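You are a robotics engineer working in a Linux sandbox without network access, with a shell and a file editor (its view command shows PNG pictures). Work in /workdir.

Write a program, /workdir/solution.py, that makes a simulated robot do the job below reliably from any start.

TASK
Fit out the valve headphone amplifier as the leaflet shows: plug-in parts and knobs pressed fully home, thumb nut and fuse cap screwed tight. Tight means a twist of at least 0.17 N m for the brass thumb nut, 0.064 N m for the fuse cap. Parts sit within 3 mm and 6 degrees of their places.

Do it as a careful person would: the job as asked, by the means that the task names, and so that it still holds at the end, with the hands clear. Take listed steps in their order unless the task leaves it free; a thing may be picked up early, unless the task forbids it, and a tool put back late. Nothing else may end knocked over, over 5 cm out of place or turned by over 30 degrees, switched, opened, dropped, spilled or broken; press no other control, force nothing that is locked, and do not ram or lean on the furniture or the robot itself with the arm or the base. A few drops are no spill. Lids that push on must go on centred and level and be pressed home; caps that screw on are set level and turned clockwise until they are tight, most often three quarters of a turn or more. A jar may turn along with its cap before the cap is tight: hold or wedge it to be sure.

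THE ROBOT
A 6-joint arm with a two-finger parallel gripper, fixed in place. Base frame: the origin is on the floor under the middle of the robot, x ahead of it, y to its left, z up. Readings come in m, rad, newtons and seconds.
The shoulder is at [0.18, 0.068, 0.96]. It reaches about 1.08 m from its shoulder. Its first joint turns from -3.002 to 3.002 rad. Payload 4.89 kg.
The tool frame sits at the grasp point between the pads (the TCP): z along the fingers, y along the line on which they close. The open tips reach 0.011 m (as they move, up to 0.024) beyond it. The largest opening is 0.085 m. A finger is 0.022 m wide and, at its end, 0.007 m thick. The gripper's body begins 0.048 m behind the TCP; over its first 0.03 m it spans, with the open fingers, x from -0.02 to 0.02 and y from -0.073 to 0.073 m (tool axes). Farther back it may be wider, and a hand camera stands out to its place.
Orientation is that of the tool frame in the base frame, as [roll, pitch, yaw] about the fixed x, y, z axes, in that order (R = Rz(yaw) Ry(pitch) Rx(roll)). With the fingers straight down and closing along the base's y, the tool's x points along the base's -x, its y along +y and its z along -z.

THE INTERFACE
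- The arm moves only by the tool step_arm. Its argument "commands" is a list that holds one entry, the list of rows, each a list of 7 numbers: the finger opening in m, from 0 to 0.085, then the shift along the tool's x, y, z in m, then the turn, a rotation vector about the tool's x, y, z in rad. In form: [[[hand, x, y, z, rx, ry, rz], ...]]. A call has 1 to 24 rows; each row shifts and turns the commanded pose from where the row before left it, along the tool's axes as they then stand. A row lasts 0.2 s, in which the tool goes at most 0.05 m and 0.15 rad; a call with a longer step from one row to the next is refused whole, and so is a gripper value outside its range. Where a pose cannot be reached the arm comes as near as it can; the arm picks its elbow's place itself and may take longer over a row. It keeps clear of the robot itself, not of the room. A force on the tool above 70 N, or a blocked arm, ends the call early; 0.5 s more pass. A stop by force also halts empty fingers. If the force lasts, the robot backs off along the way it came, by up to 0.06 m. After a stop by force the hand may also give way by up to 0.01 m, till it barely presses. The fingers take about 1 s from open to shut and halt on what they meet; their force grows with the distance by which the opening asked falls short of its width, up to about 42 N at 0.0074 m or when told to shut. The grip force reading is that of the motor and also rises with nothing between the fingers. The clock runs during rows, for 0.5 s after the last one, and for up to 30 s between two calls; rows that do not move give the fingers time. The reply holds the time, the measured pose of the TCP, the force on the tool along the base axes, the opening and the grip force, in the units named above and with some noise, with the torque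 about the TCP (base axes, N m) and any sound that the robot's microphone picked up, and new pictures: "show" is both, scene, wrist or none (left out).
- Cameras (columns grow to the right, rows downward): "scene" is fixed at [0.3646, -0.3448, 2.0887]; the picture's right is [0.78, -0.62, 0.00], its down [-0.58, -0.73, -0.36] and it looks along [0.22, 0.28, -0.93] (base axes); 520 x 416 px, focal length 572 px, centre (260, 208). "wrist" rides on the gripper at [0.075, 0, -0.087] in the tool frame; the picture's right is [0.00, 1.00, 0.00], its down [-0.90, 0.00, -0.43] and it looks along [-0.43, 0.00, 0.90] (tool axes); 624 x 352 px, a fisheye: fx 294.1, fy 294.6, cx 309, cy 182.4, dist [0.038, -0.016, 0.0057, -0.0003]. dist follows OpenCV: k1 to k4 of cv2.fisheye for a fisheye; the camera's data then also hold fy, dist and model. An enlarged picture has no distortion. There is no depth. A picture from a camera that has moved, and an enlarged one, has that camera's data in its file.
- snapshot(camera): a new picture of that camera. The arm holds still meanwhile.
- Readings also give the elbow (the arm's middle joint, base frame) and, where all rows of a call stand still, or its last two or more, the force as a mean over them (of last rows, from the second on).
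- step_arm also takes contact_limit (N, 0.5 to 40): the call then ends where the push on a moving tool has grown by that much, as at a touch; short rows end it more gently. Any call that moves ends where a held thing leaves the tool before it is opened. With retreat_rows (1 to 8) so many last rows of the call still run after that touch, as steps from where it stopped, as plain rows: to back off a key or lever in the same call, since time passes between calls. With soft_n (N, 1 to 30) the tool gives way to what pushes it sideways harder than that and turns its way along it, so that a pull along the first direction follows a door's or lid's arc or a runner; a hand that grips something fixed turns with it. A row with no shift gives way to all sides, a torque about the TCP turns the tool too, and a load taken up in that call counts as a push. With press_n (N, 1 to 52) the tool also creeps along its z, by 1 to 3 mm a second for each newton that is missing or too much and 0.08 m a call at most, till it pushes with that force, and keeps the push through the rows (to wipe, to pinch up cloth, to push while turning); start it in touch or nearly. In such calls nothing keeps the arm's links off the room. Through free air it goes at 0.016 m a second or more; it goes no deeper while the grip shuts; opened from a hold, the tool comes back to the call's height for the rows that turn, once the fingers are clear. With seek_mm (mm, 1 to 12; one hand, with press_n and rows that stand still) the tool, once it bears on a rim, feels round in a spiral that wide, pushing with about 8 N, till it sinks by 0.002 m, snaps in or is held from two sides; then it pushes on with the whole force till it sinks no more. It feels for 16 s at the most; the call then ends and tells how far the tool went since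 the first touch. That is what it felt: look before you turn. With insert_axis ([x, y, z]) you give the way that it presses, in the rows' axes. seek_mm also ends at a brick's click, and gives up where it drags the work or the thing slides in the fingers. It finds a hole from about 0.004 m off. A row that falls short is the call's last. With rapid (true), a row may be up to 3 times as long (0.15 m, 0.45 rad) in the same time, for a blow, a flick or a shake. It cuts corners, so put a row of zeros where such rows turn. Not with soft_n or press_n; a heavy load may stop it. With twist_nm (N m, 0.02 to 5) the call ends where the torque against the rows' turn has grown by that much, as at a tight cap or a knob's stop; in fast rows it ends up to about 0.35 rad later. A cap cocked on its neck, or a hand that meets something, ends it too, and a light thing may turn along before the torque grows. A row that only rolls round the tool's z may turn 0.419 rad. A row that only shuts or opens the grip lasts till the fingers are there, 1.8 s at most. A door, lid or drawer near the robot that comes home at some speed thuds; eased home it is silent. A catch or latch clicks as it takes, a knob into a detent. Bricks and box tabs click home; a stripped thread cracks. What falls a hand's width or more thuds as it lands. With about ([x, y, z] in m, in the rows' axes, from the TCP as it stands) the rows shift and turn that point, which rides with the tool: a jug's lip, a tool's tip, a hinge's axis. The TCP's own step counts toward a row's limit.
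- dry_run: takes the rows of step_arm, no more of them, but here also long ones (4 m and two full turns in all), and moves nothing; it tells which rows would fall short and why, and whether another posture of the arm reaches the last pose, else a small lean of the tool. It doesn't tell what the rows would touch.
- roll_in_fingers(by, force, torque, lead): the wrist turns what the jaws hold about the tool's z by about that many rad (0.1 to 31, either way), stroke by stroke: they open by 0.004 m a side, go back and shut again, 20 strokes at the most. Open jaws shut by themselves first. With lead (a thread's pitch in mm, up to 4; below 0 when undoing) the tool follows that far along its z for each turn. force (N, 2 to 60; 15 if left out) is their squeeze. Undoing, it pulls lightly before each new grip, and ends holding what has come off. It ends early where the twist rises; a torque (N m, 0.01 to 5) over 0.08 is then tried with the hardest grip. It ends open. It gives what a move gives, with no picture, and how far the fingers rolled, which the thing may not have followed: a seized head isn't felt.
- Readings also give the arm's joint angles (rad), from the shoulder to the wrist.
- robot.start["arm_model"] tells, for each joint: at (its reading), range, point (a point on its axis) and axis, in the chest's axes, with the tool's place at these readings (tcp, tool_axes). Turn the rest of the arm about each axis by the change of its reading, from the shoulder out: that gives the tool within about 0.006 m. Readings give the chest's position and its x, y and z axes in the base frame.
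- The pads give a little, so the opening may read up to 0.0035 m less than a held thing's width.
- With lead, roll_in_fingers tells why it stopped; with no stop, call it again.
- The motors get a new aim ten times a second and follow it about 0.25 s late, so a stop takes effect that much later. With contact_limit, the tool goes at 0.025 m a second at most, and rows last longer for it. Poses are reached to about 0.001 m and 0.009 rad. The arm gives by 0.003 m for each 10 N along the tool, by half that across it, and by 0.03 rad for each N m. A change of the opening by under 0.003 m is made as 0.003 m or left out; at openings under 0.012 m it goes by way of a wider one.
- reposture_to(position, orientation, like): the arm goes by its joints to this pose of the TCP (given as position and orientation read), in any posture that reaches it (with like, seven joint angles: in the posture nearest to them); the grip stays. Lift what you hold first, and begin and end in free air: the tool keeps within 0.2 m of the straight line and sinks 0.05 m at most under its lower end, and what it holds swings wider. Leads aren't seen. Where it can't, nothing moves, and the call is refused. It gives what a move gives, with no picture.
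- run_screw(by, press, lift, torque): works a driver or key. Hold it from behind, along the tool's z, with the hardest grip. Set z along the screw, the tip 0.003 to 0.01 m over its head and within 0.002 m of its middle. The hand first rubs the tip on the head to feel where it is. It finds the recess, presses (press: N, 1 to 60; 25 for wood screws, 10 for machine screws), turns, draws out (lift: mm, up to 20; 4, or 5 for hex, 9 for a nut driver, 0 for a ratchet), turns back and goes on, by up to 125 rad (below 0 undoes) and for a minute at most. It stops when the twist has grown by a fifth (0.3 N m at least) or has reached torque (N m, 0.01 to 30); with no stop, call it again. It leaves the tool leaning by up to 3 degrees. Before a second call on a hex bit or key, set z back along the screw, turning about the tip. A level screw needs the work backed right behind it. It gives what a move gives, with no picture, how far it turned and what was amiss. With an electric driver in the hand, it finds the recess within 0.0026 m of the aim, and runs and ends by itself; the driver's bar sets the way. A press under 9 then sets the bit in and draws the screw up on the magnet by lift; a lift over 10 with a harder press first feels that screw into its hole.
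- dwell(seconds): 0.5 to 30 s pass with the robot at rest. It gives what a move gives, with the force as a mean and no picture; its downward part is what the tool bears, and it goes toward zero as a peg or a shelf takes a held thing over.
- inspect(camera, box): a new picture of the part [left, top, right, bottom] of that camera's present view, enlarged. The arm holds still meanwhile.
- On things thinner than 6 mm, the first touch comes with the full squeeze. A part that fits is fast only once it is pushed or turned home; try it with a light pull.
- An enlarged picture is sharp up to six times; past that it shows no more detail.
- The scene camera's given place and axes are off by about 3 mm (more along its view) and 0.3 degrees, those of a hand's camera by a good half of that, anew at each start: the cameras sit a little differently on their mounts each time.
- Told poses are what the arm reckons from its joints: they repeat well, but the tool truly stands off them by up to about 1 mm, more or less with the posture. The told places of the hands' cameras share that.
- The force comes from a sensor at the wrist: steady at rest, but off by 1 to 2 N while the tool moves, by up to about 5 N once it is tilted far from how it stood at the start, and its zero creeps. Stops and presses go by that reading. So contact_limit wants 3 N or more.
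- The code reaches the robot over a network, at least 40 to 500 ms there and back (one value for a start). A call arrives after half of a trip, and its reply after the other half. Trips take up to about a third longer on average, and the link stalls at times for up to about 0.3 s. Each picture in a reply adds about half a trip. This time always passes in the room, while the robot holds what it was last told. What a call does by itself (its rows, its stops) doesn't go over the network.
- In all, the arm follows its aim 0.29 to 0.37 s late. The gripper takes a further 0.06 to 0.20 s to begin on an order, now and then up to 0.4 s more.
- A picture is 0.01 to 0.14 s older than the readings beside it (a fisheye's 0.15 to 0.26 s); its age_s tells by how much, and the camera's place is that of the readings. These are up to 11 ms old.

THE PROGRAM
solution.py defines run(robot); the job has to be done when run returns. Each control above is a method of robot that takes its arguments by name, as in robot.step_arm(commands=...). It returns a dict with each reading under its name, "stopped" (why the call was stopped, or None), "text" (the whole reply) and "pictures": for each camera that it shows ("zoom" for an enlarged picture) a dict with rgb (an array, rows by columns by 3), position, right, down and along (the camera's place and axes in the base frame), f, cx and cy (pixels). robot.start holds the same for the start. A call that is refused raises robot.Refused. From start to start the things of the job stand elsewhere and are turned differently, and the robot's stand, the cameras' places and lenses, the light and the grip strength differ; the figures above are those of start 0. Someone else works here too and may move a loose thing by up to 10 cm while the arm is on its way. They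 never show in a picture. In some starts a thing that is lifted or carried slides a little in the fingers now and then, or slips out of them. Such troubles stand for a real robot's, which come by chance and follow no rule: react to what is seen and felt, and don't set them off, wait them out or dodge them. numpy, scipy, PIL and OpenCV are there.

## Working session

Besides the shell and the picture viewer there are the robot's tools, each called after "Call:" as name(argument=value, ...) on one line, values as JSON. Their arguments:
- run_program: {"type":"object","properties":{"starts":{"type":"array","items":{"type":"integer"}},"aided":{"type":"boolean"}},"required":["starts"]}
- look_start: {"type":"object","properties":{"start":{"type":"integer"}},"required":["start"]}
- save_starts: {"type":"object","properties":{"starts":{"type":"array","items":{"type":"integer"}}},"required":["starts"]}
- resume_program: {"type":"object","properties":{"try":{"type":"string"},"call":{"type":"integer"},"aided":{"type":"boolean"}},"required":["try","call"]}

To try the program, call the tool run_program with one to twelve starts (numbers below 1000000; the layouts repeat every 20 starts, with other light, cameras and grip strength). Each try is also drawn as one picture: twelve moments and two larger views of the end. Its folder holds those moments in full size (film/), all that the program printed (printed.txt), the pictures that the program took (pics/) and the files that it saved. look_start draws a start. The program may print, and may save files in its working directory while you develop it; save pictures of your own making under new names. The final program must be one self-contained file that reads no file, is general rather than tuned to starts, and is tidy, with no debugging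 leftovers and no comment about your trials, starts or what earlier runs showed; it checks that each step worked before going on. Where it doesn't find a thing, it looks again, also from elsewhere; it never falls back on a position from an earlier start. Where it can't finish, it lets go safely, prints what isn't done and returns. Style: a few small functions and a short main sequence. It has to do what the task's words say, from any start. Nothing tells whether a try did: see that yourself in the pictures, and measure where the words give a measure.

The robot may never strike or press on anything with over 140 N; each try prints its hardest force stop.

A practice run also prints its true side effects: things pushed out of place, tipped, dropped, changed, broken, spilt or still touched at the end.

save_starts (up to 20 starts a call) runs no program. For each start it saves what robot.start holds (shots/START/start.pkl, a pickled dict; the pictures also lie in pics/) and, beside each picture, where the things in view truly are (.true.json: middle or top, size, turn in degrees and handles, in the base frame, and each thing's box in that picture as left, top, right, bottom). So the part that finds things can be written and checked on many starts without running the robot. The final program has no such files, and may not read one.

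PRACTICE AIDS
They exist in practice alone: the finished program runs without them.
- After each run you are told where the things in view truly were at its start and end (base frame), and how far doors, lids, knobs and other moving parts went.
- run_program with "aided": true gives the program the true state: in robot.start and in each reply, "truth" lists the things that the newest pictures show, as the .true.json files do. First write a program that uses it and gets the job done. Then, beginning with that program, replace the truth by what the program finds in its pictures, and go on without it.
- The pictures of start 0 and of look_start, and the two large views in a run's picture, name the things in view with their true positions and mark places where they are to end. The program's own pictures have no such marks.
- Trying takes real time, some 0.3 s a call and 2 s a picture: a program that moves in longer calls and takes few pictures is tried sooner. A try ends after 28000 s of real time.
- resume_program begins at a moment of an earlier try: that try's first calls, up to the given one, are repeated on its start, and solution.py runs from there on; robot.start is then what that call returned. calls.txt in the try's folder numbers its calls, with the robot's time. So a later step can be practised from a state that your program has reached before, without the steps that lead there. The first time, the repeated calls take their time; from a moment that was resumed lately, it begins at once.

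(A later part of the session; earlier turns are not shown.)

Call:
run_program(starts=[111,113,115,117,119,116,110,106], aided=true)

```text
start 111: the program ran to its end; ended at 1166 s after 497 calls; force stops 0; side effects: none; picture: runs/016_start111/film.png
truly, at the start (base frame, m): amplifier chassis middle [0.516, -0.565, 0.797], turned -127.0 degrees; valve screen middle [0.351, -0.526, 0.778], turned 121.0 degrees; valve screen middle [0.275, -0.479, 0.778], turned 71.0 degrees; transformer cover middle [0.758, -0.347, 0.766], turned -55.0 degrees; large valve middle [0.714, -0.445, 0.815], turned -135.0 degrees; small valve middle [0.672, -0.403, 0.796], turned -135.0 degrees; capacitor middle [0.615, -0.357, 0.786], turned 158.0 degrees; control knob middle [0.687, -0.481, 0.749], turned 138.0 degrees; large valve middle [0.41, -0.75, 0.815], turned -135.0 degrees; small valve middle [0.368, -0.707, 0.796], turned -135.0 degrees; capacitor middle [0.327, -0.666, 0.791], turned -135.0 degrees; control knob middle [0.304, -0.57, 0.749], turned 174.0 degrees; brass thumb nut middle [0.489, -0.392, 0.747], turned 52.0 degrees; fuse cap middle [0.371, -0.781, 0.752], turned 56.0 degrees; jack adapter middle [0.286, -0.626, 0.77], turned -135.0 degrees; rotor hub middle [0.103, -0.693, 0.76], turned -135.0 degrees
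truly, at the end (base frame, m): amplifier chassis middle [0.516, -0.565, 0.797], turned -127.0 degrees; valve screen middle [0.575, -0.473, 0.828], turned 99.0 degrees; valve screen middle [0.445, -0.648, 0.828], turned 50.0 degrees; transformer cover middle [0.556, -0.595, 0.816], turned -127.0 degrees; large valve middle [0.62, -0.518, 0.846], turned -127.0 degrees; small valve middle [0.574, -0.474, 0.828], turned 143.0 degrees; capacitor middle [0.484, -0.606, 0.822], turned -127.0 degrees; control knob middle [0.43, -0.578, 0.803], turned -126.0 degrees; small valve middle [0.446, -0.647, 0.828], turned 143.0 degrees; capacitor middle [0.546, -0.522, 0.822], turned -127.0 degrees; control knob middle [0.504, -0.478, 0.803], turned -103.0 degrees; brass thumb nut middle [0.557, -0.595, 0.85], turned 38.0 degrees; fuse cap middle [0.505, -0.557, 0.816], turned 141.0 degrees; jack adapter middle [0.465, -0.527, 0.818], turned -111.0 degrees; amplifier leaflet middle [0.646, -0.754, 0.873], turned -134.0 degrees; fir tree middle [0.24, -0.742, 0.772], turned -135.0 degrees

start 113: the program ran to its end; ended at 2681 s after 1330 calls; force stops 0; side effects: none; picture: runs/016_start113/film.png
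truly, at the start (base frame, m): amplifier chassis middle [0.585, 0.508, 0.797], turned -41.0 degrees; valve screen middle [0.37, 0.424, 0.778], turned 89.0 degrees; valve screen middle [0.558, 0.824, 0.778], turned -44.0 degrees; transformer cover middle [0.28, 0.528, 0.766], turned 10.0 degrees; fuse middle [0.357, 0.555, 0.778], turned -45.0 degrees; large valve middle [0.481, 0.679, 0.815], turned -45.0 degrees; small valve middle [0.438, 0.636, 0.796], turned -45.0 degrees; capacitor middle [0.409, 0.603, 0.786], turned -14.0 degrees; control knob middle [0.506, 0.334, 0.749], turned 42.0 degrees; large valve middle [0.785, 0.375, 0.815], turned -45.0 degrees; small valve middle [0.742, 0.332, 0.796], turned -45.0 degrees; capacitor middle [0.701, 0.291, 0.791], turned -45.0 degrees; control knob middle [0.681, 0.341, 0.749], turned 125.0 degrees; brass thumb nut middle [0.394, 0.481, 0.747], turned 86.0 degrees; fuse cap middle [0.393, 0.349, 0.752], turned -59.0 degrees; jack adapter middle [0.661, 0.251, 0.77], turned -45.0 degrees
truly, at the end (base frame, m): amplifier chassis middle [0.585, 0.508, 0.797], turned -41.0 degrees; valve screen middle [0.499, 0.573, 0.828], turned 48.0 degrees; valve screen middle [0.66, 0.431, 0.828], turned -70.0 degrees; transformer cover middle [0.619, 0.546, 0.816], turned 49.0 degrees; large valve middle [0.546, 0.615, 0.846], turned -41.0 degrees; small valve middle [0.661, 0.431, 0.828], turned -131.0 degrees; capacitor middle [0.623, 0.472, 0.822], turned -41.0 degrees; control knob middle [0.498, 0.503, 0.803], turned 61.0 degrees; large valve middle [0.697, 0.483, 0.846], turned -41.0 degrees; small valve middle [0.499, 0.574, 0.828], turned -131.0 degrees; capacitor middle [0.545, 0.541, 0.822], turned -41.0 degrees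; control knob middle [0.591, 0.421, 0.803], turned -171.0 degrees; brass thumb nut middle [0.618, 0.546, 0.85], turned 45.0 degrees; fuse cap middle [0.576, 0.498, 0.816], turned -80.0 degrees; jack adapter middle [0.543, 0.46, 0.818], turned -25.0 degrees; amplifier leaflet middle [0.783, 0.627, 0.873], turned -45.0 degrees
small valve: it does not go in
small valve: it is not where it was
large valve: it does not go in

start 115: the program ran to its end; ended at 3341 s after 1389 calls; force stops 0; side effects: none; picture: runs/016_start115/film.png
truly, at the start (base frame, m): amplifier chassis middle [0.712, 0.135, 0.797], turned -88.0 degrees; valve screen middle [0.565, 0.195, 0.778], turned 79.0 degrees; valve screen middle [0.512, 0.314, 0.778], turned 42.0 degrees; transformer cover middle [0.513, 0.432, 0.766], turned -140.0 degrees; fuse middle [0.595, 0.39, 0.778], turned -90.0 degrees; large valve middle [0.77, 0.39, 0.815], turned -90.0 degrees; small valve middle [0.71, 0.39, 0.796], turned -90.0 degrees; capacitor middle [0.652, 0.379, 0.786], turned 91.0 degrees; control knob middle [0.692, 0.312, 0.749], turned -170.0 degrees; large valve middle [0.77, -0.04, 0.815], turned -90.0 degrees; small valve middle [0.71, -0.04, 0.796], turned -90.0 degrees; capacitor middle [0.652, -0.04, 0.791], turned -90.0 degrees; control knob middle [0.519, 0.018, 0.749], turned -167.0 degrees; brass thumb nut middle [0.568, 0.262, 0.747], turned 100.0 degrees; fuse cap middle [0.565, 0.144, 0.752], turned -49.0 degrees; jack adapter middle [0.595, -0.04, 0.77], turned -90.0 degrees
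truly, at the end (base frame, m): amplifier chassis middle [0.712, 0.135, 0.797], turned -88.0 degrees; valve screen middle [0.565, 0.195, 0.778], turned 79.0 degrees; valve screen middle [0.512, 0.314, 0.778], turned 42.0 degrees; transformer cover middle [0.762, 0.136, 0.816], turned -178.0 degrees; large valve middle [0.77, 0.39, 0.815], turned -90.0 degrees; small valve middle [0.703, 0.399, 0.802], turned -89.0 degrees; capacitor middle [0.712, 0.083, 0.822], turned -88.0 degrees; control knob middle [0.692, 0.312, 0.749], turned -170.0 degrees; small valve middle [0.701, 0.242, 0.828], turned 2.0 degrees; capacitor middle [0.708, 0.187, 0.822], turned -88.0 degrees; control knob middle [0.519, 0.018, 0.749], turned -167.0 degrees; brass thumb nut middle [0.762, 0.136, 0.85], turned 115.0 degrees; fuse cap middle [0.698, 0.134, 0.816], turned -126.0 degrees; jack adapter middle [0.595, -0.04, 0.77], turned -90.0 degrees; peg tier middle [0.655, 0.605, 0.756], turned -65.0 degrees; peg tier middle [0.54, 0.605, 0.756], turned -90.0 degrees
small valve: it does not go in
small valve: it is not to be reached
small valve: it does not go in
small valve: it does not go in
small valve: it is not to be reached
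small valve: it is not to be reached
small valve: it is not to be reached
Stopped, as the small valve cannot be fitted. Not done: small valve, valve screen, large valve, knob, jack adapter.

start 117: the program ran to its end; ended at 3530 s after 1808 calls; force stops 0; side effects: none; picture: runs/016_start117/film.png
truly, at the start (base frame, m): amplifier chassis middle [0.479, -0.528, 0.797], turned -140.0 degrees; valve screen middle [0.655, -0.251, 0.778], turned 69.0 degrees; valve screen middle [0.463, -0.328, 0.778], turned 158.0 degrees; transformer cover middle [0.347, -0.439, 0.766], turned 122.0 degrees; large valve middle [0.679, -0.41, 0.815], turned -135.0 degrees; small valve middle [0.636, -0.368, 0.796], turned -135.0 degrees; capacitor middle [0.595, -0.327, 0.791], turned -135.0 degrees; control knob middle [0.207, -0.509, 0.749], turned 141.0 degrees; large valve middle [0.375, -0.714, 0.815], turned -135.0 degrees; small valve middle [0.332, -0.672, 0.796], turned -135.0 degrees; capacitor middle [0.298, -0.624, 0.786], turned -8.0 degrees; control knob middle [0.261, -0.454, 0.749], turned 105.0 degrees; brass thumb nut middle [0.465, -0.219, 0.747], turned -14.0 degrees; fuse cap middle [0.283, -0.529, 0.752], turned -104.0 degrees; jack adapter middle [0.251, -0.59, 0.77], turned -135.0 degrees; fir tree middle [0.156, -0.658, 0.772], turned -135.0 degrees
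truly, at the end (base frame, m): amplifier chassis middle [0.479, -0.529, 0.797], turned -140.0 degrees; valve screen middle [0.392, -0.593, 0.828], turned -40.0 degrees; valve screen middle [0.556, -0.452, 0.828], turned 124.0 degrees; transformer cover middle [0.511, -0.566, 0.816], turned 130.0 degrees; large valve middle [0.591, -0.505, 0.846], turned -140.0 degrees; small valve middle [0.556, -0.452, 0.828], turned 130.0 degrees; capacitor middle [0.517, -0.493, 0.822], turned -140.0 degrees; control knob middle [0.486, -0.441, 0.803], turned -180.0 degrees; large valve middle [0.439, -0.635, 0.846], turned -50.0 degrees; small valve middle [0.392, -0.593, 0.828], turned 130.0 degrees; capacitor middle [0.438, -0.561, 0.822], turned -140.0 degrees; control knob middle [0.392, -0.522, 0.803], turned 101.0 degrees; brass thumb nut middle [0.512, -0.567, 0.85], turned -30.0 degrees; fuse cap middle [0.47, -0.518, 0.816], turned -85.0 degrees; jack adapter middle [0.438, -0.48, 0.818], turned -110.0 degrees; amplifier leaflet middle [0.621, -0.696, 0.873], turned -137.0 degrees
large valve: it does not go in
large valve: it is not where it was
large valve: it does not go in
large valve: it does not go in
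large valve: it does not go in
large valve: it does not go in

start 119: the program ran to its end; ended at 1558 s after 780 calls; force stops 1, the hardest at 70 N; side effects: none; picture: runs/016_start119/film.png
truly, at the start (base frame, m): amplifier chassis middle [0.773, -0.058, 0.797], turned -85.0 degrees; valve screen middle [0.574, -0.157, 0.778], turned -53.0 degrees; valve screen middle [0.721, 0.229, 0.778], turned -139.0 degrees; transformer cover middle [0.547, 0.033, 0.766], turned -84.0 degrees; fuse middle [0.645, 0.14, 0.778], turned -90.0 degrees; large valve middle [0.82, 0.14, 0.815], turned -90.0 degrees; small valve middle [0.76, 0.14, 0.796], turned -90.0 degrees; capacitor middle [0.702, 0.14, 0.791], turned -90.0 degrees; control knob middle [0.55, -0.272, 0.749], turned -157.0 degrees; large valve middle [0.82, -0.29, 0.815], turned -90.0 degrees; small valve middle [0.76, -0.29, 0.796], turned -90.0 degrees; capacitor middle [0.702, -0.29, 0.791], turned -90.0 degrees; control knob middle [0.832, -0.393, 0.749], turned -63.0 degrees; brass thumb nut middle [0.623, -0.086, 0.747], turned 2.0 degrees; fuse cap middle [0.571, -0.089, 0.752], turned -135.0 degrees; jack adapter middle [0.645, -0.29, 0.77], turned -90.0 degrees
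truly, at the end (base frame, m): amplifier chassis middle [0.773, -0.058, 0.797], turned -85.0 degrees; valve screen middle [0.756, 0.049, 0.828], turned -64.0 degrees; valve screen middle [0.775, -0.166, 0.828], turned 166.0 degrees; transformer cover middle [0.823, -0.054, 0.816], turned -85.0 degrees; large valve middle [0.82, 0.046, 0.846], turned -85.0 degrees; small valve middle [0.757, 0.049, 0.828], turned -175.0 degrees; capacitor middle [0.776, -0.11, 0.822], turned -85.0 degrees; control knob middle [0.707, -0.001, 0.803], turned -107.0 degrees; large valve middle [0.837, -0.153, 0.846], turned -85.0 degrees; small valve middle [0.774, -0.166, 0.828], turned -175.0 degrees; capacitor middle [0.767, -0.006, 0.822], turned -85.0 degrees; control knob middle [0.717, -0.125, 0.803], turned 16.0 degrees; brass thumb nut middle [0.823, -0.054, 0.85], turned -29.0 degrees; fuse cap middle [0.76, -0.059, 0.816], turned -119.0 degrees; jack adapter middle [0.71, -0.063, 0.818], turned -55.0 degrees; amplifier leaflet middle [0.991, -0.064, 0.873], turned -90.0 degrees
fuse cap: it is not where it was

start 116: the program ran to its end; ended at 843 s after 298 calls; force stops 0; side effects: none; picture: runs/016_start116/film.png
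truly, at the start (base frame, m): amplifier chassis middle [0.366, 0.672, 0.797], turned -49.0 degrees; valve screen middle [0.223, 0.967, 0.778], turned 131.0 degrees; valve screen middle [0.323, 0.506, 0.778], turned -175.0 degrees; transformer cover middle [0.084, 0.836, 0.766], turned -171.0 degrees; large valve middle [0.269, 0.891, 0.815], turned -45.0 degrees; small valve middle [0.226, 0.849, 0.796], turned -45.0 degrees; capacitor middle [0.185, 0.808, 0.791], turned -45.0 degrees; control knob middle [0.097, 0.693, 0.749], turned -50.0 degrees; large valve middle [0.573, 0.587, 0.815], turned -45.0 degrees; small valve middle [0.53, 0.545, 0.796], turned -45.0 degrees; capacitor middle [0.489, 0.504, 0.791], turned -45.0 degrees; control knob middle [0.169, 0.598, 0.749], turned -31.0 degrees; brass thumb nut middle [0.262, 0.528, 0.747], turned -58.0 degrees; fuse cap middle [0.534, 0.451, 0.752], turned 82.0 degrees; jack adapter middle [0.449, 0.463, 0.77], turned -45.0 degrees; peg tier middle [-0.046, 0.88, 0.756], turned -45.0 degrees
truly, at the end (base frame, m): amplifier chassis middle [0.366, 0.672, 0.797], turned -49.0 degrees; valve screen middle [0.431, 0.584, 0.828], turned 130.0 degrees; valve screen middle [0.289, 0.748, 0.828], turned -122.0 degrees; transformer cover middle [0.404, 0.703, 0.816], turned 41.0 degrees; large valve middle [0.473, 0.632, 0.846], turned -49.0 degrees; small valve middle [0.43, 0.584, 0.828], turned -139.0 degrees; capacitor middle [0.398, 0.631, 0.822], turned -49.0 degrees; control knob middle [0.279, 0.678, 0.803], turned -54.0 degrees; large valve middle [0.343, 0.783, 0.846], turned -49.0 degrees; small valve middle [0.29, 0.748, 0.828], turned 41.0 degrees; capacitor middle [0.331, 0.71, 0.822], turned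 -49.0 degrees; control knob middle [0.359, 0.584, 0.803], turned -51.0 degrees; brass thumb nut middle [0.404, 0.704, 0.85], turned -48.0 degrees; fuse cap middle [0.355, 0.662, 0.816], turned 175.0 degrees; jack adapter middle [0.318, 0.63, 0.818], turned -20.0 degrees; amplifier leaflet middle [0.526, 0.844, 0.873], turned -44.0 degrees

start 110: the program ran to its end; ended at 881 s after 313 calls; force stops 0; side effects: none; picture: runs/016_start110/film.png
truly, at the start (base frame, m): amplifier chassis middle [0.4, -0.614, 0.797], turned -140.0 degrees; valve screen middle [0.271, -0.429, 0.778], turned -128.0 degrees; valve screen middle [0.221, -0.575, 0.778], turned -47.0 degrees; transformer cover middle [0.422, -0.284, 0.766], turned 163.0 degrees; fuse middle [0.449, -0.392, 0.778], turned -135.0 degrees; large valve middle [0.573, -0.516, 0.815], turned -135.0 degrees; small valve middle [0.53, -0.474, 0.796], turned -135.0 degrees; capacitor middle [0.489, -0.433, 0.791], turned -135.0 degrees; control knob middle [0.28, -0.501, 0.749], turned 85.0 degrees; large valve middle [0.269, -0.82, 0.815], turned -135.0 degrees; small valve middle [0.226, -0.778, 0.796], turned -135.0 degrees; capacitor middle [0.185, -0.737, 0.791], turned -135.0 degrees; control knob middle [0.181, -0.655, 0.749], turned -124.0 degrees; brass thumb nut middle [0.221, -0.465, 0.747], turned 102.0 degrees; fuse cap middle [0.202, -0.891, 0.752], turned -36.0 degrees; jack adapter middle [0.145, -0.697, 0.77], turned -135.0 degrees
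truly, at the end (base frame, m): amplifier chassis middle [0.401, -0.614, 0.797], turned -140.0 degrees; valve screen middle [0.477, -0.539, 0.828], turned -163.0 degrees; valve screen middle [0.313, -0.678, 0.828], turned -67.0 degrees; transformer cover middle [0.432, -0.653, 0.816], turned 130.0 degrees; large valve middle [0.512, -0.592, 0.846], turned -140.0 degrees; small valve middle [0.478, -0.538, 0.828], turned 130.0 degrees; capacitor middle [0.439, -0.579, 0.822], turned -140.0 degrees; control knob middle [0.408, -0.527, 0.803], turned 110.0 degrees; large valve middle [0.36, -0.721, 0.846], turned -140.0 degrees; small valve middle [0.313, -0.678, 0.828], turned 130.0 degrees; capacitor middle [0.359, -0.647, 0.822], turned -140.0 degrees; control knob middle [0.313, -0.607, 0.803], turned -69.0 degrees; brass thumb nut middle [0.433, -0.652, 0.85], turned 172.0 degrees; fuse cap middle [0.391, -0.604, 0.816], turned 86.0 degrees; jack adapter middle [0.359, -0.566, 0.818], turned -110.0 degrees; amplifier leaflet middle [0.541, -0.792, 0.873], turned -133.0 degrees

start 106: the program ran to its end; ended at 776 s after 297 calls; force stops 0; side effects: none; picture: runs/016_start106/film.png
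truly, at the start (base frame, m): amplifier chassis middle [0.764, -0.103, 0.797], turned -90.0 degrees; valve screen middle [0.897, 0.202, 0.778], turned 118.0 degrees; valve screen middle [0.83, 0.09, 0.778], turned -9.0 degrees; transformer cover middle [0.602, -0.061, 0.766], turned 90.0 degrees; fuse middle [0.645, 0.14, 0.778], turned -90.0 degrees; large valve middle [0.82, 0.14, 0.815], turned -90.0 degrees; small valve middle [0.76, 0.14, 0.796], turned -90.0 degrees; capacitor middle [0.702, 0.14, 0.791], turned -90.0 degrees; control knob middle [0.749, -0.381, 0.749], turned -16.0 degrees; large valve middle [0.82, -0.29, 0.815], turned -90.0 degrees; small valve middle [0.76, -0.29, 0.796], turned -90.0 degrees; capacitor middle [0.702, -0.29, 0.791], turned -90.0 degrees; control knob middle [0.547, -0.282, 0.749], turned 72.0 degrees; brass thumb nut middle [0.553, 0.072, 0.747], turned 1.0 degrees; fuse cap middle [0.842, -0.403, 0.752], turned -8.0 degrees; jack adapter middle [0.645, -0.29, 0.77], turned -90.0 degrees
truly, at the end (base frame, m): amplifier chassis middle [0.764, -0.103, 0.797], turned -90.0 degrees; valve screen middle [0.756, -0.211, 0.828], turned 59.0 degrees; valve screen middle [0.755, 0.005, 0.828], turned 21.0 degrees; transformer cover middle [0.814, -0.103, 0.816], turned 90.0 degrees; large valve middle [0.819, -0.003, 0.846], turned -90.0 degrees; small valve middle [0.756, 0.005, 0.828], turned -180.0 degrees; capacitor middle [0.762, -0.155, 0.822], turned -90.0 degrees; control knob middle [0.702, -0.165, 0.803], turned 104.0 degrees; small valve middle [0.757, -0.211, 0.828], turned -180.0 degrees; capacitor middle [0.762, -0.051, 0.822], turned -90.0 degrees; control knob middle [0.702, -0.041, 0.803], turned 117.0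 degrees; brass thumb nut middle [0.814, -0.103, 0.85], turned -23.0 degrees; fuse cap middle [0.75, -0.103, 0.816], turned 90.0 degrees; jack adapter middle [0.7, -0.103, 0.818], turned -60.0 degrees; amplifier leaflet middle [0.975, -0.161, 0.873], turned -88.0 degrees; fir tree middle [0.695, -0.405, 0.772], turned -90.0 degrees
```

```bash
cd /workdir/dev; python3 sm.py 016_start111 016_start113 016_start115 016_start117 016_start119 016_start110 016_start116 016_start106 2>&1 | grep -E "^016|<<|!!|\||exam" | sed -E 's/ see [0-9.]+ d[0-9]+//; s/ \| [0-9.]+ z[-0-9.]+/ |/g; s/ g([0-9.]+) g/ \1>/g' | cut -c1-520
```

```text
016_start111
     exam capacitor 0.73 tilt89 T(-1,-0,0/90)
 93 captor p 0 T(0,1,-0/0) <<twist 2.0>> hand 0.84>0.85 y0.0 z-0.4 T(-0,0,-1/0) ch 0.84 -0.2,0.0,0.0 11.1>6.6 seat 0.1,0.0,0.3 snap done 0.90>0.93 dz0.4
147 smalve p 0 T(-0,1,-1/0) <<twist -2.9>> hand 0.74>0.82 y0.0 z-0.8 T(0,1,0/0) ch 0.89 -0.3,0.1,-0.1 10.8>10.7 | 11.0>7.3 | 10.6>10.6 | 10.9>10.7 | 11.5>11.4 | 11.2>11.1 | 12.4>12.3 | 12.0>12.0 | 12.0>11.9 | 11.8>11.8 | 12.1>12.0 | 11.9>11.9 | 12.4>12.4 | 12.0>12.0 | 12.2>12.1 | 12.1>12.1 | 12.0>12.0 | 11.9>11.9 | 11.7>11.7 | 11.8>11.8 | 12.0>12.0 | 11.9>11.9 | 11.7>11.7 | 11.2>109.6 | 12.2>106.8 seat 1.5,1.7,0.8 snap done 0.69>0.88 dz-3.0
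016_start113
     exam capacitor 0.71 tilt91 T(-0,0,-1/90)
111 captor p60 T(0,-1,-1/90) <<twist -8.8>> hand 0.78>0.81 y0.0 z0.7 T(-1,0,-0/2) ch 0.85 -0.2,0.1,0.0 10.8>10.5 | 9.5>9.3 | 10.4>10.2 | 9.4>9.1 | 10.4>10.2 | 8.5>4.6 seat -0.5,0.7,-2.7 snap done 0.90>0.90 dz-0.3
170 smalve p 0 T(-1,-1,-1/0) <<twist -10.6>> hand 0.80>0.82 y0.0 z-0.7 T(-0,0,-1/0) ch 0.87 -0.6,0.1,0.1 11.2>11.0 | 10.9>10.8 | 11.2>11.1 | 10.5>10.4 | 11.5>11.5 | 10.4>9.1 | 11.3>11.3 | 10.4>10.3 | 11.5>11.5 | 11.4>11.4 | 11.6>11.6 | 11.5>11.4 | 11.3>11.2 | 11.5>11.5 | 11.3>11.3 | 11.4>11.4 | 11.5>11.5 | 11.6>11.6 | 11.6>11.6 | 11.5>11.5 | 11.6>11.6 | 11.4>11.4 | 11.5>11.4 | 10.8>108.6 | 10.4>108.3 !!it does not go in
     exam small valve 0.41 tilt0 T(-2,-3,5/0)
     exam small valve 0.24 tilt1 T(81,1,-10/0)
     exam small valve 0.29 tilt91 T(-59,-20,53/0)
     exam small valve 0.43 tilt1 T(2,-5,-10/0)
     exam small valve 0.16 tilt84 T(3,62,57/0)
     exam small valve 0.18 tilt81 T(14,-107,47/0)
442 smalve p 7 T(-1,-1,-1/0) <<twist 6.0>> hand 0.69>0.71 y0.0 z-0.7 T(-1,1,-0/1) ch 0.85 0.4,-0.2,0.1 11.1>10.6 | 10.7>10.4 | 10.7>9.5 | 11.2>11.1 | 10.5>10.4 | 11.8>11.8 | 10.7>10.6 | 12.0>12.0 | 10.8>10.4 | 12.0>12.0 | 11.2>11.2 | 12.0>12.0 | 11.6>11.5 | 12.0>12.0 | 11.5>11.5 | 11.7>11.6 | 11.5>11.5 | 11.8>11.8 | 11.4>11.3 | 11.8>11.8 | 11.4>11.4 | 13.6>13.6 | 11.8>11.7 | 10.7>103.2 seat -5.1,2.0,2.8  thumb -0.2,0.7,-1.4 snap done 0.65>0.84 dz-1.9
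651 smalve p 0 !!it is not where it was
     exam small valve 0.77 tilt0 T(-0,-0,-1/0)
678 smalve p 0 T(-0,-0,-1/0) hand 0.83>0.84 y0.0 z-0.4 T(-0,0,-1/0) ch 0.85 0.3,-0.3,-0.1 11.3>11.0 | 11.2>9.2 | 11.2>11.1 | 10.9>10.8 | 11.3>11.2 | 11.5>11.3 | 11.7>11.7 | 11.9>11.9 | 12.0>11.9 | 11.9>11.9 | 11.9>11.8 | 12.0>12.0 | 11.7>11.6 | 11.9>11.9 | 11.7>11.7 | 11.8>11.8 | 11.7>11.7 | 11.8>11.7 | 11.8>11.8 | 11.8>11.8 | 11.6>11.6 | 11.7>11.7 | 11.7>11.7 | 10.0>104.5 seat 0.6,-0.3,-1.0 snap done 0.77>0.82 dz1.2
933 larlve p 0 T(-0,-0,-0/0) <<twist -7.0>> hand 0.70>0.74 y-0.0 z-2.0 T(-1,-0,0/1) ch 0.87 0.1,-0.1,-0.0 13.7>13.6 | 13.7>13.6 | 13.6>13.6 | 11.5>10.2 | 13.3>13.3 | 13.0>13.0 | 13.2>13.2 | 14.3>14.3 | 14.3>14.2 | 14.3>14.3 | 13.8>13.7 | 13.7>13.7 | 14.5>14.5 | 13.8>13.8 | 14.5>14.5 | 13.5>13.6 | 14.7>14.7 | 13.1>13.1 | 14.5>14.5 | 13.5>13.5 | 14.7>14.7 | 12.9>12.9 | 14.5>14.5 | 13.6>111.8 | 13.7>112.5 !!it does not go in
     exam large valve 0.63 tilt0 T(0,-0,-1/0)
1172 larlve p 0 T(0,-0,-1/0) hand 0.72>0.74 y0.0 z-0.1 T(0,0,-2/0) ch 0.87 0.5,0.2,-0.7 14.2>14.2 | 14.0>14.0 | 14.7>14.7 | 13.9>13.9 | 13.9>13.9 | 14.2>14.2 | 12.6>12.6 | 14.0>14.0 | 11.6>11.5 | 13.1>13.1 | 9.1>5.0 seat 0.2,0.4,0.0 snap done 0.75>0.80 dz2.2
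016_start115
     exam capacitor 0.60 tilt90 T(1,-0,-1/90)
111 captor p52 T(1,-0,-1/90) <<twist 0.8>> hand 0.82>0.89 y0.0 z-0.3 T(-0,-1,-1/0) ch 0.81 -0.2,0.4,-0.2 g8.3 seat 0.1,-0.0,1.0 snap done 0.95>0.95 dz0.9
129 smalve p 0 T(0,0,-1/0) <<twist -9.7>> hand 0.75>0.80 y0.0 z-0.6 T(1,-1,-0/0) ch 0.88 -0.1,-0.1,0.1 10.7>10.6 | 10.8>10.7 | 11.3>11.2 | 10.5>8.7 | 11.7>11.7 | 10.9>10.8 | 11.8>11.7 | 10.8>10.8 | 11.7>11.7 | 10.9>10.8 | 11.9>11.9 | 11.6>11.6 | 11.7>11.7 | 11.5>11.4 | 11.5>11.5 | 11.6>11.6 | 11.7>11.7 | 11.4>11.4 | 11.6>11.6 | 11.7>11.7 | 12.0>12.0 | 11.7>11.6 | 11.8>11.8 | 11.1>109.8 | 13.2>111.3 !!it does not go in
     exam small valve 0.47 tilt1 T(-2,5,-12/0)
     exam small valve 0.42 tilt90 T(-85,-15,43/0)
     exam small valve 0.34 tilt93 T(-67,-46,17/0)
     exam small valve 0.38 tilt1 T(1,-15,-26/0)
     exam small valve 0.37 tilt178 T(-2,3,22/0)
     exam small valve 0.47 tilt91 T(1,-45,14/0)
401 smalve p 0 T(-0,0,-1/0) <<twist 2.2>> hand 0.75>0.79 y0.0 z0.2 T(1,-2,-0/0) ch 0.88 0.5,0.1,0.1 10.0>9.8 | 10.2>10.1 | 10.2>9.9 | 10.2>10.1 | 10.2>10.0 | 12.0>11.9 | 11.2>10.9 | 11.1>11.0 | 10.9>10.9 | 10.9>10.8 | 11.3>11.3 | 11.0>11.0 | 11.3>11.3 | 11.4>11.4 | 11.5>11.5 | 11.4>11.4 | 11.6>11.6 | 10.9>10.8 | 9.8>9.8 | 11.6>11.6 | 12.0>12.0 | 11.6>11.6 | 11.9>11.9 | 11.0>105.0 seat 0.0,-0.2,0.5 snap done 0.86>0.86 dz0.3 !!it is not to be reached
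     exam small valve 0.45 tilt1 T(-2,4,-11/0)
     exam small valve 0.36 tilt91 T(-79,236,49/0)
     exam small valve 0.39 tilt90 T(12,225,75/0)
     exam small valve 0.36 tilt90 T(-89,267,72/0)
     exam small valve 0.42 tilt89 T(-74,267,43/0)
     exam small valve 0.15 tilt94 T(81,-6,51/0)
662 smalve p 0 T(-2,0,-11/0) hand 0.59>0.84 y0.1 z13.8 T(-3,1,-11/1) ch 0.87 0.2,-0.0,-0.1 7.7>7.6 | 8.1>8.1 | 7.7>7.7 | 7.9>7.9 | 7.5>7.5 | 7.9>7.8 | 7.7>7.6 | 7.4>7.4 | 7.5>7.5 | 7.8>7.8 | 7.8>7.8 | 7.9>7.9 | 7.8>7.8 | 8.0>8.0 | 7.9>7.9 | 8.2>8.2 | 7.8>7.8 | 8.4>8.3 | 7.8>7.8 | 8.1>8.1 | 8.0>8.0 | 8.0>8.0 | 8.1>8.1 | 7.9>106.9 | 8.1>107.0 !!it does not go in
     exam small valve 0.48 tilt1 T(-2,5,-12/0)
     exam small valve 0.34 tilt94 T(-76,236,49/0)
     exam small valve 0.40 tilt90 T(-90,267,72/0)
     exam small valve 0.31 tilt91 T(-13,223,24/0)
     exam small valve 0.40 tilt82 T(30,-53,29/0)
     exam small valve 0.37 tilt0 T(-13,-8,21/0)
938 smalve p 0 T(3,2,-12/0) hand 0.56>0.70 y0.0 z2.2 T(1,-4,-10/1) ch 0.86 -0.0,-0.2,-0.0 19.3>19.3 | 19.1>19.0 | 19.5>19.4 | 18.4>18.4 | 17.5>17.5 | 17.7>17.7 | 18.1>18.1 | 17.6>17.6 | 18.0>18.0 | 17.6>17.5 | 17.6>17.6 | 17.5>17.5 | 17.3>17.3 | 16.6>16.6 | 17.1>17.0 | 15.7>15.7 | 14.4>14.4 | 15.6>15.6 | 13.4>13.4 | 14.2>14.1 | 15.1>15.1 | 16.1>16.1 | 16.0>16.0 | 14.5>108.6 | 21.6>115.1 !!it does not go in
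     exam small valve 0.34 tilt0 T(-4,5,5/22)
     exam small valve 0.39 tilt91 T(-70,237,72/0)
     exam small valve 0.31 tilt82 T(24,-4,47/22)
     exam small valve 0.37 tilt80 T(21,-62,77/0)
     exam small valve 0.18 tilt1 T(129,-13,28/22)
     exam small valve 0.20 tilt88 T(-56,88,28/0) !!it is not to be reached
     exam small valve 0.33 tilt94 T(-77,237,50/0)
     exam small valve 0.27 tilt90 T(-82,235,81/0)
     exam small valve 0.30 tilt93 T(-71,266,33/0)
     exam small valve 0.50 tilt91 T(16,225,54/0)
     exam small valve 0.39 tilt90 T(-84,267,65/0)
     exam small valve 0.29 tilt90 T(51,-19,50/22) !!it is not to be reached
     exam small valve 0.41 tilt89 T(-76,267,43/0)
     exam small valve 0.43 tilt3 T(-3,5,-6/22)
     exam small valve 0.50 tilt89 T(-93,267,71/0)
     exam small valve 0.38 tilt90 T(-32,166,24/0)
     exam small valve 0.36 tilt82 T(37,-53,29/0)
     exam small valve 0.46 tilt90 T(-11,224,43/0) !!it is not to be reached
     exam small valve 0.35 tilt0 T(-4,5,4/22)
     exam small valve 0.29 tilt2 T(13,-25,27/22)
     exam small valve 0.36 tilt80 T(20,-62,76/0)
     exam small valve 0.35 tilt91 T(-55,223,81/0)
     exam small valve 0.37 tilt89 T(-54,83,29/0)
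     exam small valve 0.17 tilt83 T(133,-34,49/22)
016_start117
     exam capacitor 0.74 tilt89 T(-0,-2,-1/90)
130 smalve p 0 T(-0,-1,-1/0) <<twist -9.5>> hand 0.84>0.85 y-0.0 z-0.5 T(0,-1,-0/1) ch 0.87 0.3,0.4,-0.1 10.7>10.5 | 10.4>10.0 | 11.3>11.3 | 10.0>5.5 seat -0.0,-0.1,-0.4 snap done 0.87>0.88 dz0.4
172 smalve p 0 T(-0,-1,-1/0) <<twist 11.1>> hand 0.82>0.84 y0.0 z-0.6 T(0,-1,-0/0) ch 0.86 0.3,0.3,-0.1 10.9>10.8 | 11.6>11.6 | 10.8>10.7 | 11.7>11.6 | 10.9>10.7 | 11.7>11.7 | 10.9>7.2 seat 0.2,-0.9,-0.2 snap done 0.80>0.86 dz0.9
291 larlve p 0 T(0,-0,-0/0) <<twist -11.1>> hand 0.78>0.79 y0.0 z-0.5 T(0,-0,-0/0) ch 0.90 0.5,0.2,-0.1 13.1>13.0 | 12.8>12.8 | 12.3>12.3 | 12.0>11.9 | 13.2>13.2 | 12.2>10.6 | 12.3>12.3 | 12.6>12.6 | 14.4>14.4 | 13.1>13.0 | 12.2>12.2 | 13.8>13.8 | 13.1>13.0 | 14.0>14.0 | 14.1>14.0 | 12.7>12.7 | 14.3>14.2 | 14.0>13.9 | 14.0>14.0 | 14.1>14.0 | 14.1>14.1 | 14.2>14.2 | 13.9>13.9 | 13.8>113.7 | 13.7>113.6 !!it does not go in
     exam large valve 0.37 tilt1 T(6,2,-13/0)
     exam large valve 0.21 tilt2 T(103,-83,-13/0)
     exam large valve 0.00 tilt90 T(41,39,90/0)
     exam large valve 0.15 tilt86 T(-10,-100,51/0)
     exam large valve 0.22 tilt1 T(-88,-74,18/0)
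     exam large valve 0.22 tilt0 T(-14,-46,-30/0)
563 larlve p 0 !!it is not where it was
     exam large valve 0.35 tilt0 T(5,-8,-13/0)
     exam large valve 0.16 tilt2 T(104,-149,-13/0)
     exam large valve 0.24 tilt88 T(-70,-156,55/0)
     exam large valve 0.25 tilt1 T(-16,-11,22/0)
     exam large valve 0.24 tilt92 T(48,-172,54/0)
     exam large valve 0.18 tilt3 T(88,-129,-14/0)
624 larlve p 0 T(2,-4,-13/0) <<twist -2.2>> hand 0.65>0.68 y-0.0 z3.1 T(2,-2,-12/1) ch 0.89 0.1,-0.2,-0.1 22.0>22.0 | 17.1>17.1 | 17.2>17.2 | 17.0>17.0 | 17.1>17.1 | 16.7>16.7 | 16.4>16.3 | 16.5>16.5 | 15.8>15.8 | 15.9>15.9 | 14.9>14.8 | 16.0>16.0 | 16.0>16.0 | 14.9>14.8 | 16.7>16.7 | 15.3>15.3 | 16.5>16.5 | 17.2>17.2 | 16.7>16.7 | 16.0>16.0 | 16.6>16.6 | 16.1>16.1 | 16.6>16.5 | 15.9>115.1 | 12.3>111.3 !!it does not go in
     exam large valve 0.66 tilt0 T(-0,-1,-1/0)
863 larlve p 0 T(0,-1,-1/0) <<twist -6.1>> hand 0.76>0.77 y0.0 z-0.8 T(1,-1,-1/0) ch 0.90 -0.0,0.2,0.0 14.8>14.7 | 14.3>14.3 | 13.5>13.5 | 14.1>14.1 | 13.1>13.0 | 14.1>14.1 | 11.9>11.5 | 13.9>13.9 | 12.0>11.9 | 13.9>13.9 | 13.8>13.8 | 14.5>14.5 | 12.4>12.4 | 13.3>13.3 | 14.0>13.9 | 12.9>12.9 | 14.2>14.1 | 13.3>13.3 | 14.0>13.9 | 15.1>15.0 | 14.1>14.0 | 15.0>15.0 | 13.7>13.7 | 13.7>113.0 | 9.3>108.5 !!it does not go in
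     exam large valve 0.64 tilt0 T(1,-1,-1/0)
1102 larlve p 0 T(1,-1,-1/0) <<twist 5.1>> hand 0.77>0.76 y0.0 z0.1 T(1,-1,-2/0) ch 0.90 -0.4,-0.0,-0.0 14.0>14.0 | 13.6>13.6 | 14.1>14.0 | 14.3>14.2 | 13.5>13.5 | 13.6>13.6 | 13.5>13.5 | 13.8>13.8 | 13.5>13.5 | 13.2>13.2 | 13.3>13.2 | 13.5>13.5 | 12.8>12.7 | 13.9>13.9 | 12.1>12.0 | 13.1>13.1 | 11.6>9.9 | 14.6>14.5 | 12.0>11.9 | 13.8>13.8 | 12.6>12.6 | 13.5>13.5 | 13.3>13.3 | 13.2>113.2 | 14.4>114.3 !!it does not go in
     exam large valve 0.17 tilt2 T(104,-142,-0/0)
     exam large valve 0.62 tilt1 T(1,-1,-2/0)
1348 larlve p 0 T(0,-0,-2/0) <<twist -24.1>> hand 0.75>0.78 y-0.0 z-2.4 T(-0,-1,-1/0) ch 0.89 0.1,0.0,-0.1 16.9>16.8 | 17.1>17.0 | 17.9>17.9 | 15.9>15.4 | 17.0>17.0 | 14.1>9.4 | 13.8>13.8 | 11.3>11.3 | 13.0>13.0 | 13.0>13.0 | 12.7>12.6 | 13.8>13.7 | 12.5>12.5 | 13.7>13.7 | 13.5>13.5 | 13.7>13.7 | 12.7>12.7 | 13.8>13.8 | 13.8>13.8 | 12.7>12.7 | 13.6>13.6 | 14.0>14.0 | 13.4>13.4 | 12.1>111.6 | 12.9>112.7 !!it does not go in
     exam large valve 0.62 tilt0 T(1,-1,-1/0)
1587 larlve p 0 T(0,-2,-1/0) hand 0.76>0.76 y0.0 z0.4 T(1,-1,-1/1) ch 0.83 -0.3,0.2,-0.9 13.4>13.4 | 14.6>14.6 | 13.6>13.6 | 14.4>14.4 | 15.0>15.0 | 14.4>14.4 | 13.2>13.2 | 12.9>12.9 | 12.6>12.6 | 12.8>12.8 | 14.1>14.1 | 14.8>14.8 | 13.3>13.3 | 14.6>14.6 | 14.6>14.6 | 14.6>14.6 | 14.0>14.0 | 14.0>14.0 | 9.6>5.3 seat -0.2,-0.3,-1.5 snap done 0.83>0.84 dz1.1
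016_start119
 70 fuscap p 0 !!it is not where it was
     exam fuse cap 0.82 tilt0 T(-0,1,1/0)
133 captor p 0 T(-1,0,-0/0) <<twist -3.1>> hand 0.85>0.87 y0.0 z-0.3 T(0,-0,-0/0) ch 0.89 0.1,0.1,-0.1 10.7>10.6 | 9.9>5.4 seat 0.1,0.3,0.0 snap done 0.89>0.92 dz0.6
159 smalve p 0 T(-1,1,-1/0) <<twist 10.3>> hand 0.80>0.84 y-0.0 z-0.7 T(0,1,-1/0) ch 0.87 -0.3,-0.5,-0.1 11.1>10.8 | 12.1>12.1 | 11.3>11.2 | 12.0>11.9 | 11.1>10.7 | 11.9>11.8 | 11.2>10.7 | 12.1>12.1 | 11.0>10.8 | 12.2>12.1 | 12.0>12.0 | 12.2>12.2 | 11.7>11.6 | 12.2>12.2 | 11.8>11.7 | 12.1>12.1 | 12.1>12.1 | 12.1>12.1 | 11.9>11.8 | 12.1>12.1 | 11.8>11.8 | 11.9>11.9 | 11.9>11.9 | 11.5>105.9 seat -0.2,0.6,-1.1 snap done 0.75>0.83 dz-2.1
414 larlve p 0 T(-2,1,-0/0) <<twist -2.3>> hand 0.70>0.70 y-0.0 z2.3 T(-2,1,-0/0) ch 0.86 -0.9,-0.3,0.0 10.5>10.5 | 11.5>10.0 | 12.6>12.6 | 12.6>12.6 | 11.6>11.6 | 12.7>12.7 | 10.6>10.6 | 12.6>12.6 | 12.5>12.5 | 12.6>12.6 | 12.6>12.6 | 10.7>10.7 | g6.4 seat 0.3,-0.1,6.4  | g6.4 seat 0.0,0.4,6.3  | 11.1>11.1 | 13.1>13.1 | 12.8>12.8 | 12.4>12.4 | 11.6>11.6 | 12.8>12.8 | 12.8>12.8 | 12.3>12.3 | 12.6>12.6 | 13.4>105.4 seat 2.7,-0.1,0.2 snap done 0.77>0.81 dz2.1
616 larlve p 0 T(0,1,-0/0) <<twist 20.2>> hand 0.75>0.79 y-0.0 z-0.7 T(-0,2,-0/0) ch 0.87 0.2,-0.2,0.1 13.6>13.5 | 13.6>13.5 | 13.4>13.3 | 13.2>13.1 | 13.0>13.0 | 12.9>12.9 | 12.4>12.3 | 13.0>13.0 | 11.3>11.3 | 14.8>14.8 | 11.1>5.7 seat 0.6,-0.1,0.3 snap done 0.83>0.84 dz0.7
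016_start110
106 captor p 0 T(-1,-0,-0/0) <<twist 6.1>> hand 0.87>0.88 y0.0 z-0.3 T(-1,-0,0/0) ch 0.84 -0.2,0.3,-0.1 11.0>10.8 | 11.7>11.6 | 10.8>7.1 seat -0.2,-0.5,0.3 snap done 0.85>0.89 dz0.3
016_start116
123 smalve p 0 T(-1,0,-1/0) <<twist -3.8>> hand 0.81>0.83 y-0.0 z0.2 T(0,-1,-0/0) ch 0.88 0.1,-0.4,0.1 9.9>9.8 | 9.6>5.7 seat -0.4,0.4,-0.2 snap done 0.84>0.87 dz0.5
016_start106
104 captor p 0 T(-0,0,-0/0) <<twist -4.3>> hand 0.86>0.85 y-0.0 z-0.4 T(-1,0,-0/0) ch 0.89 0.1,0.1,0.0 11.0>10.8 | g8.4 seat 0.2,0.2,0.1 snap done 0.90>0.91 dz0.4
200 larlve p 0 T(-1,1,-0/0) <<twist -2.6>> hand 0.72>0.73 y0.0 z0.7 T(-0,0,0/1) ch 0.87 -0.1,0.3,0.0 10.5>10.3 | 11.7>7.1 seat 0.9,0.0,0.5 snap done 0.79>0.82 dz0.1
```

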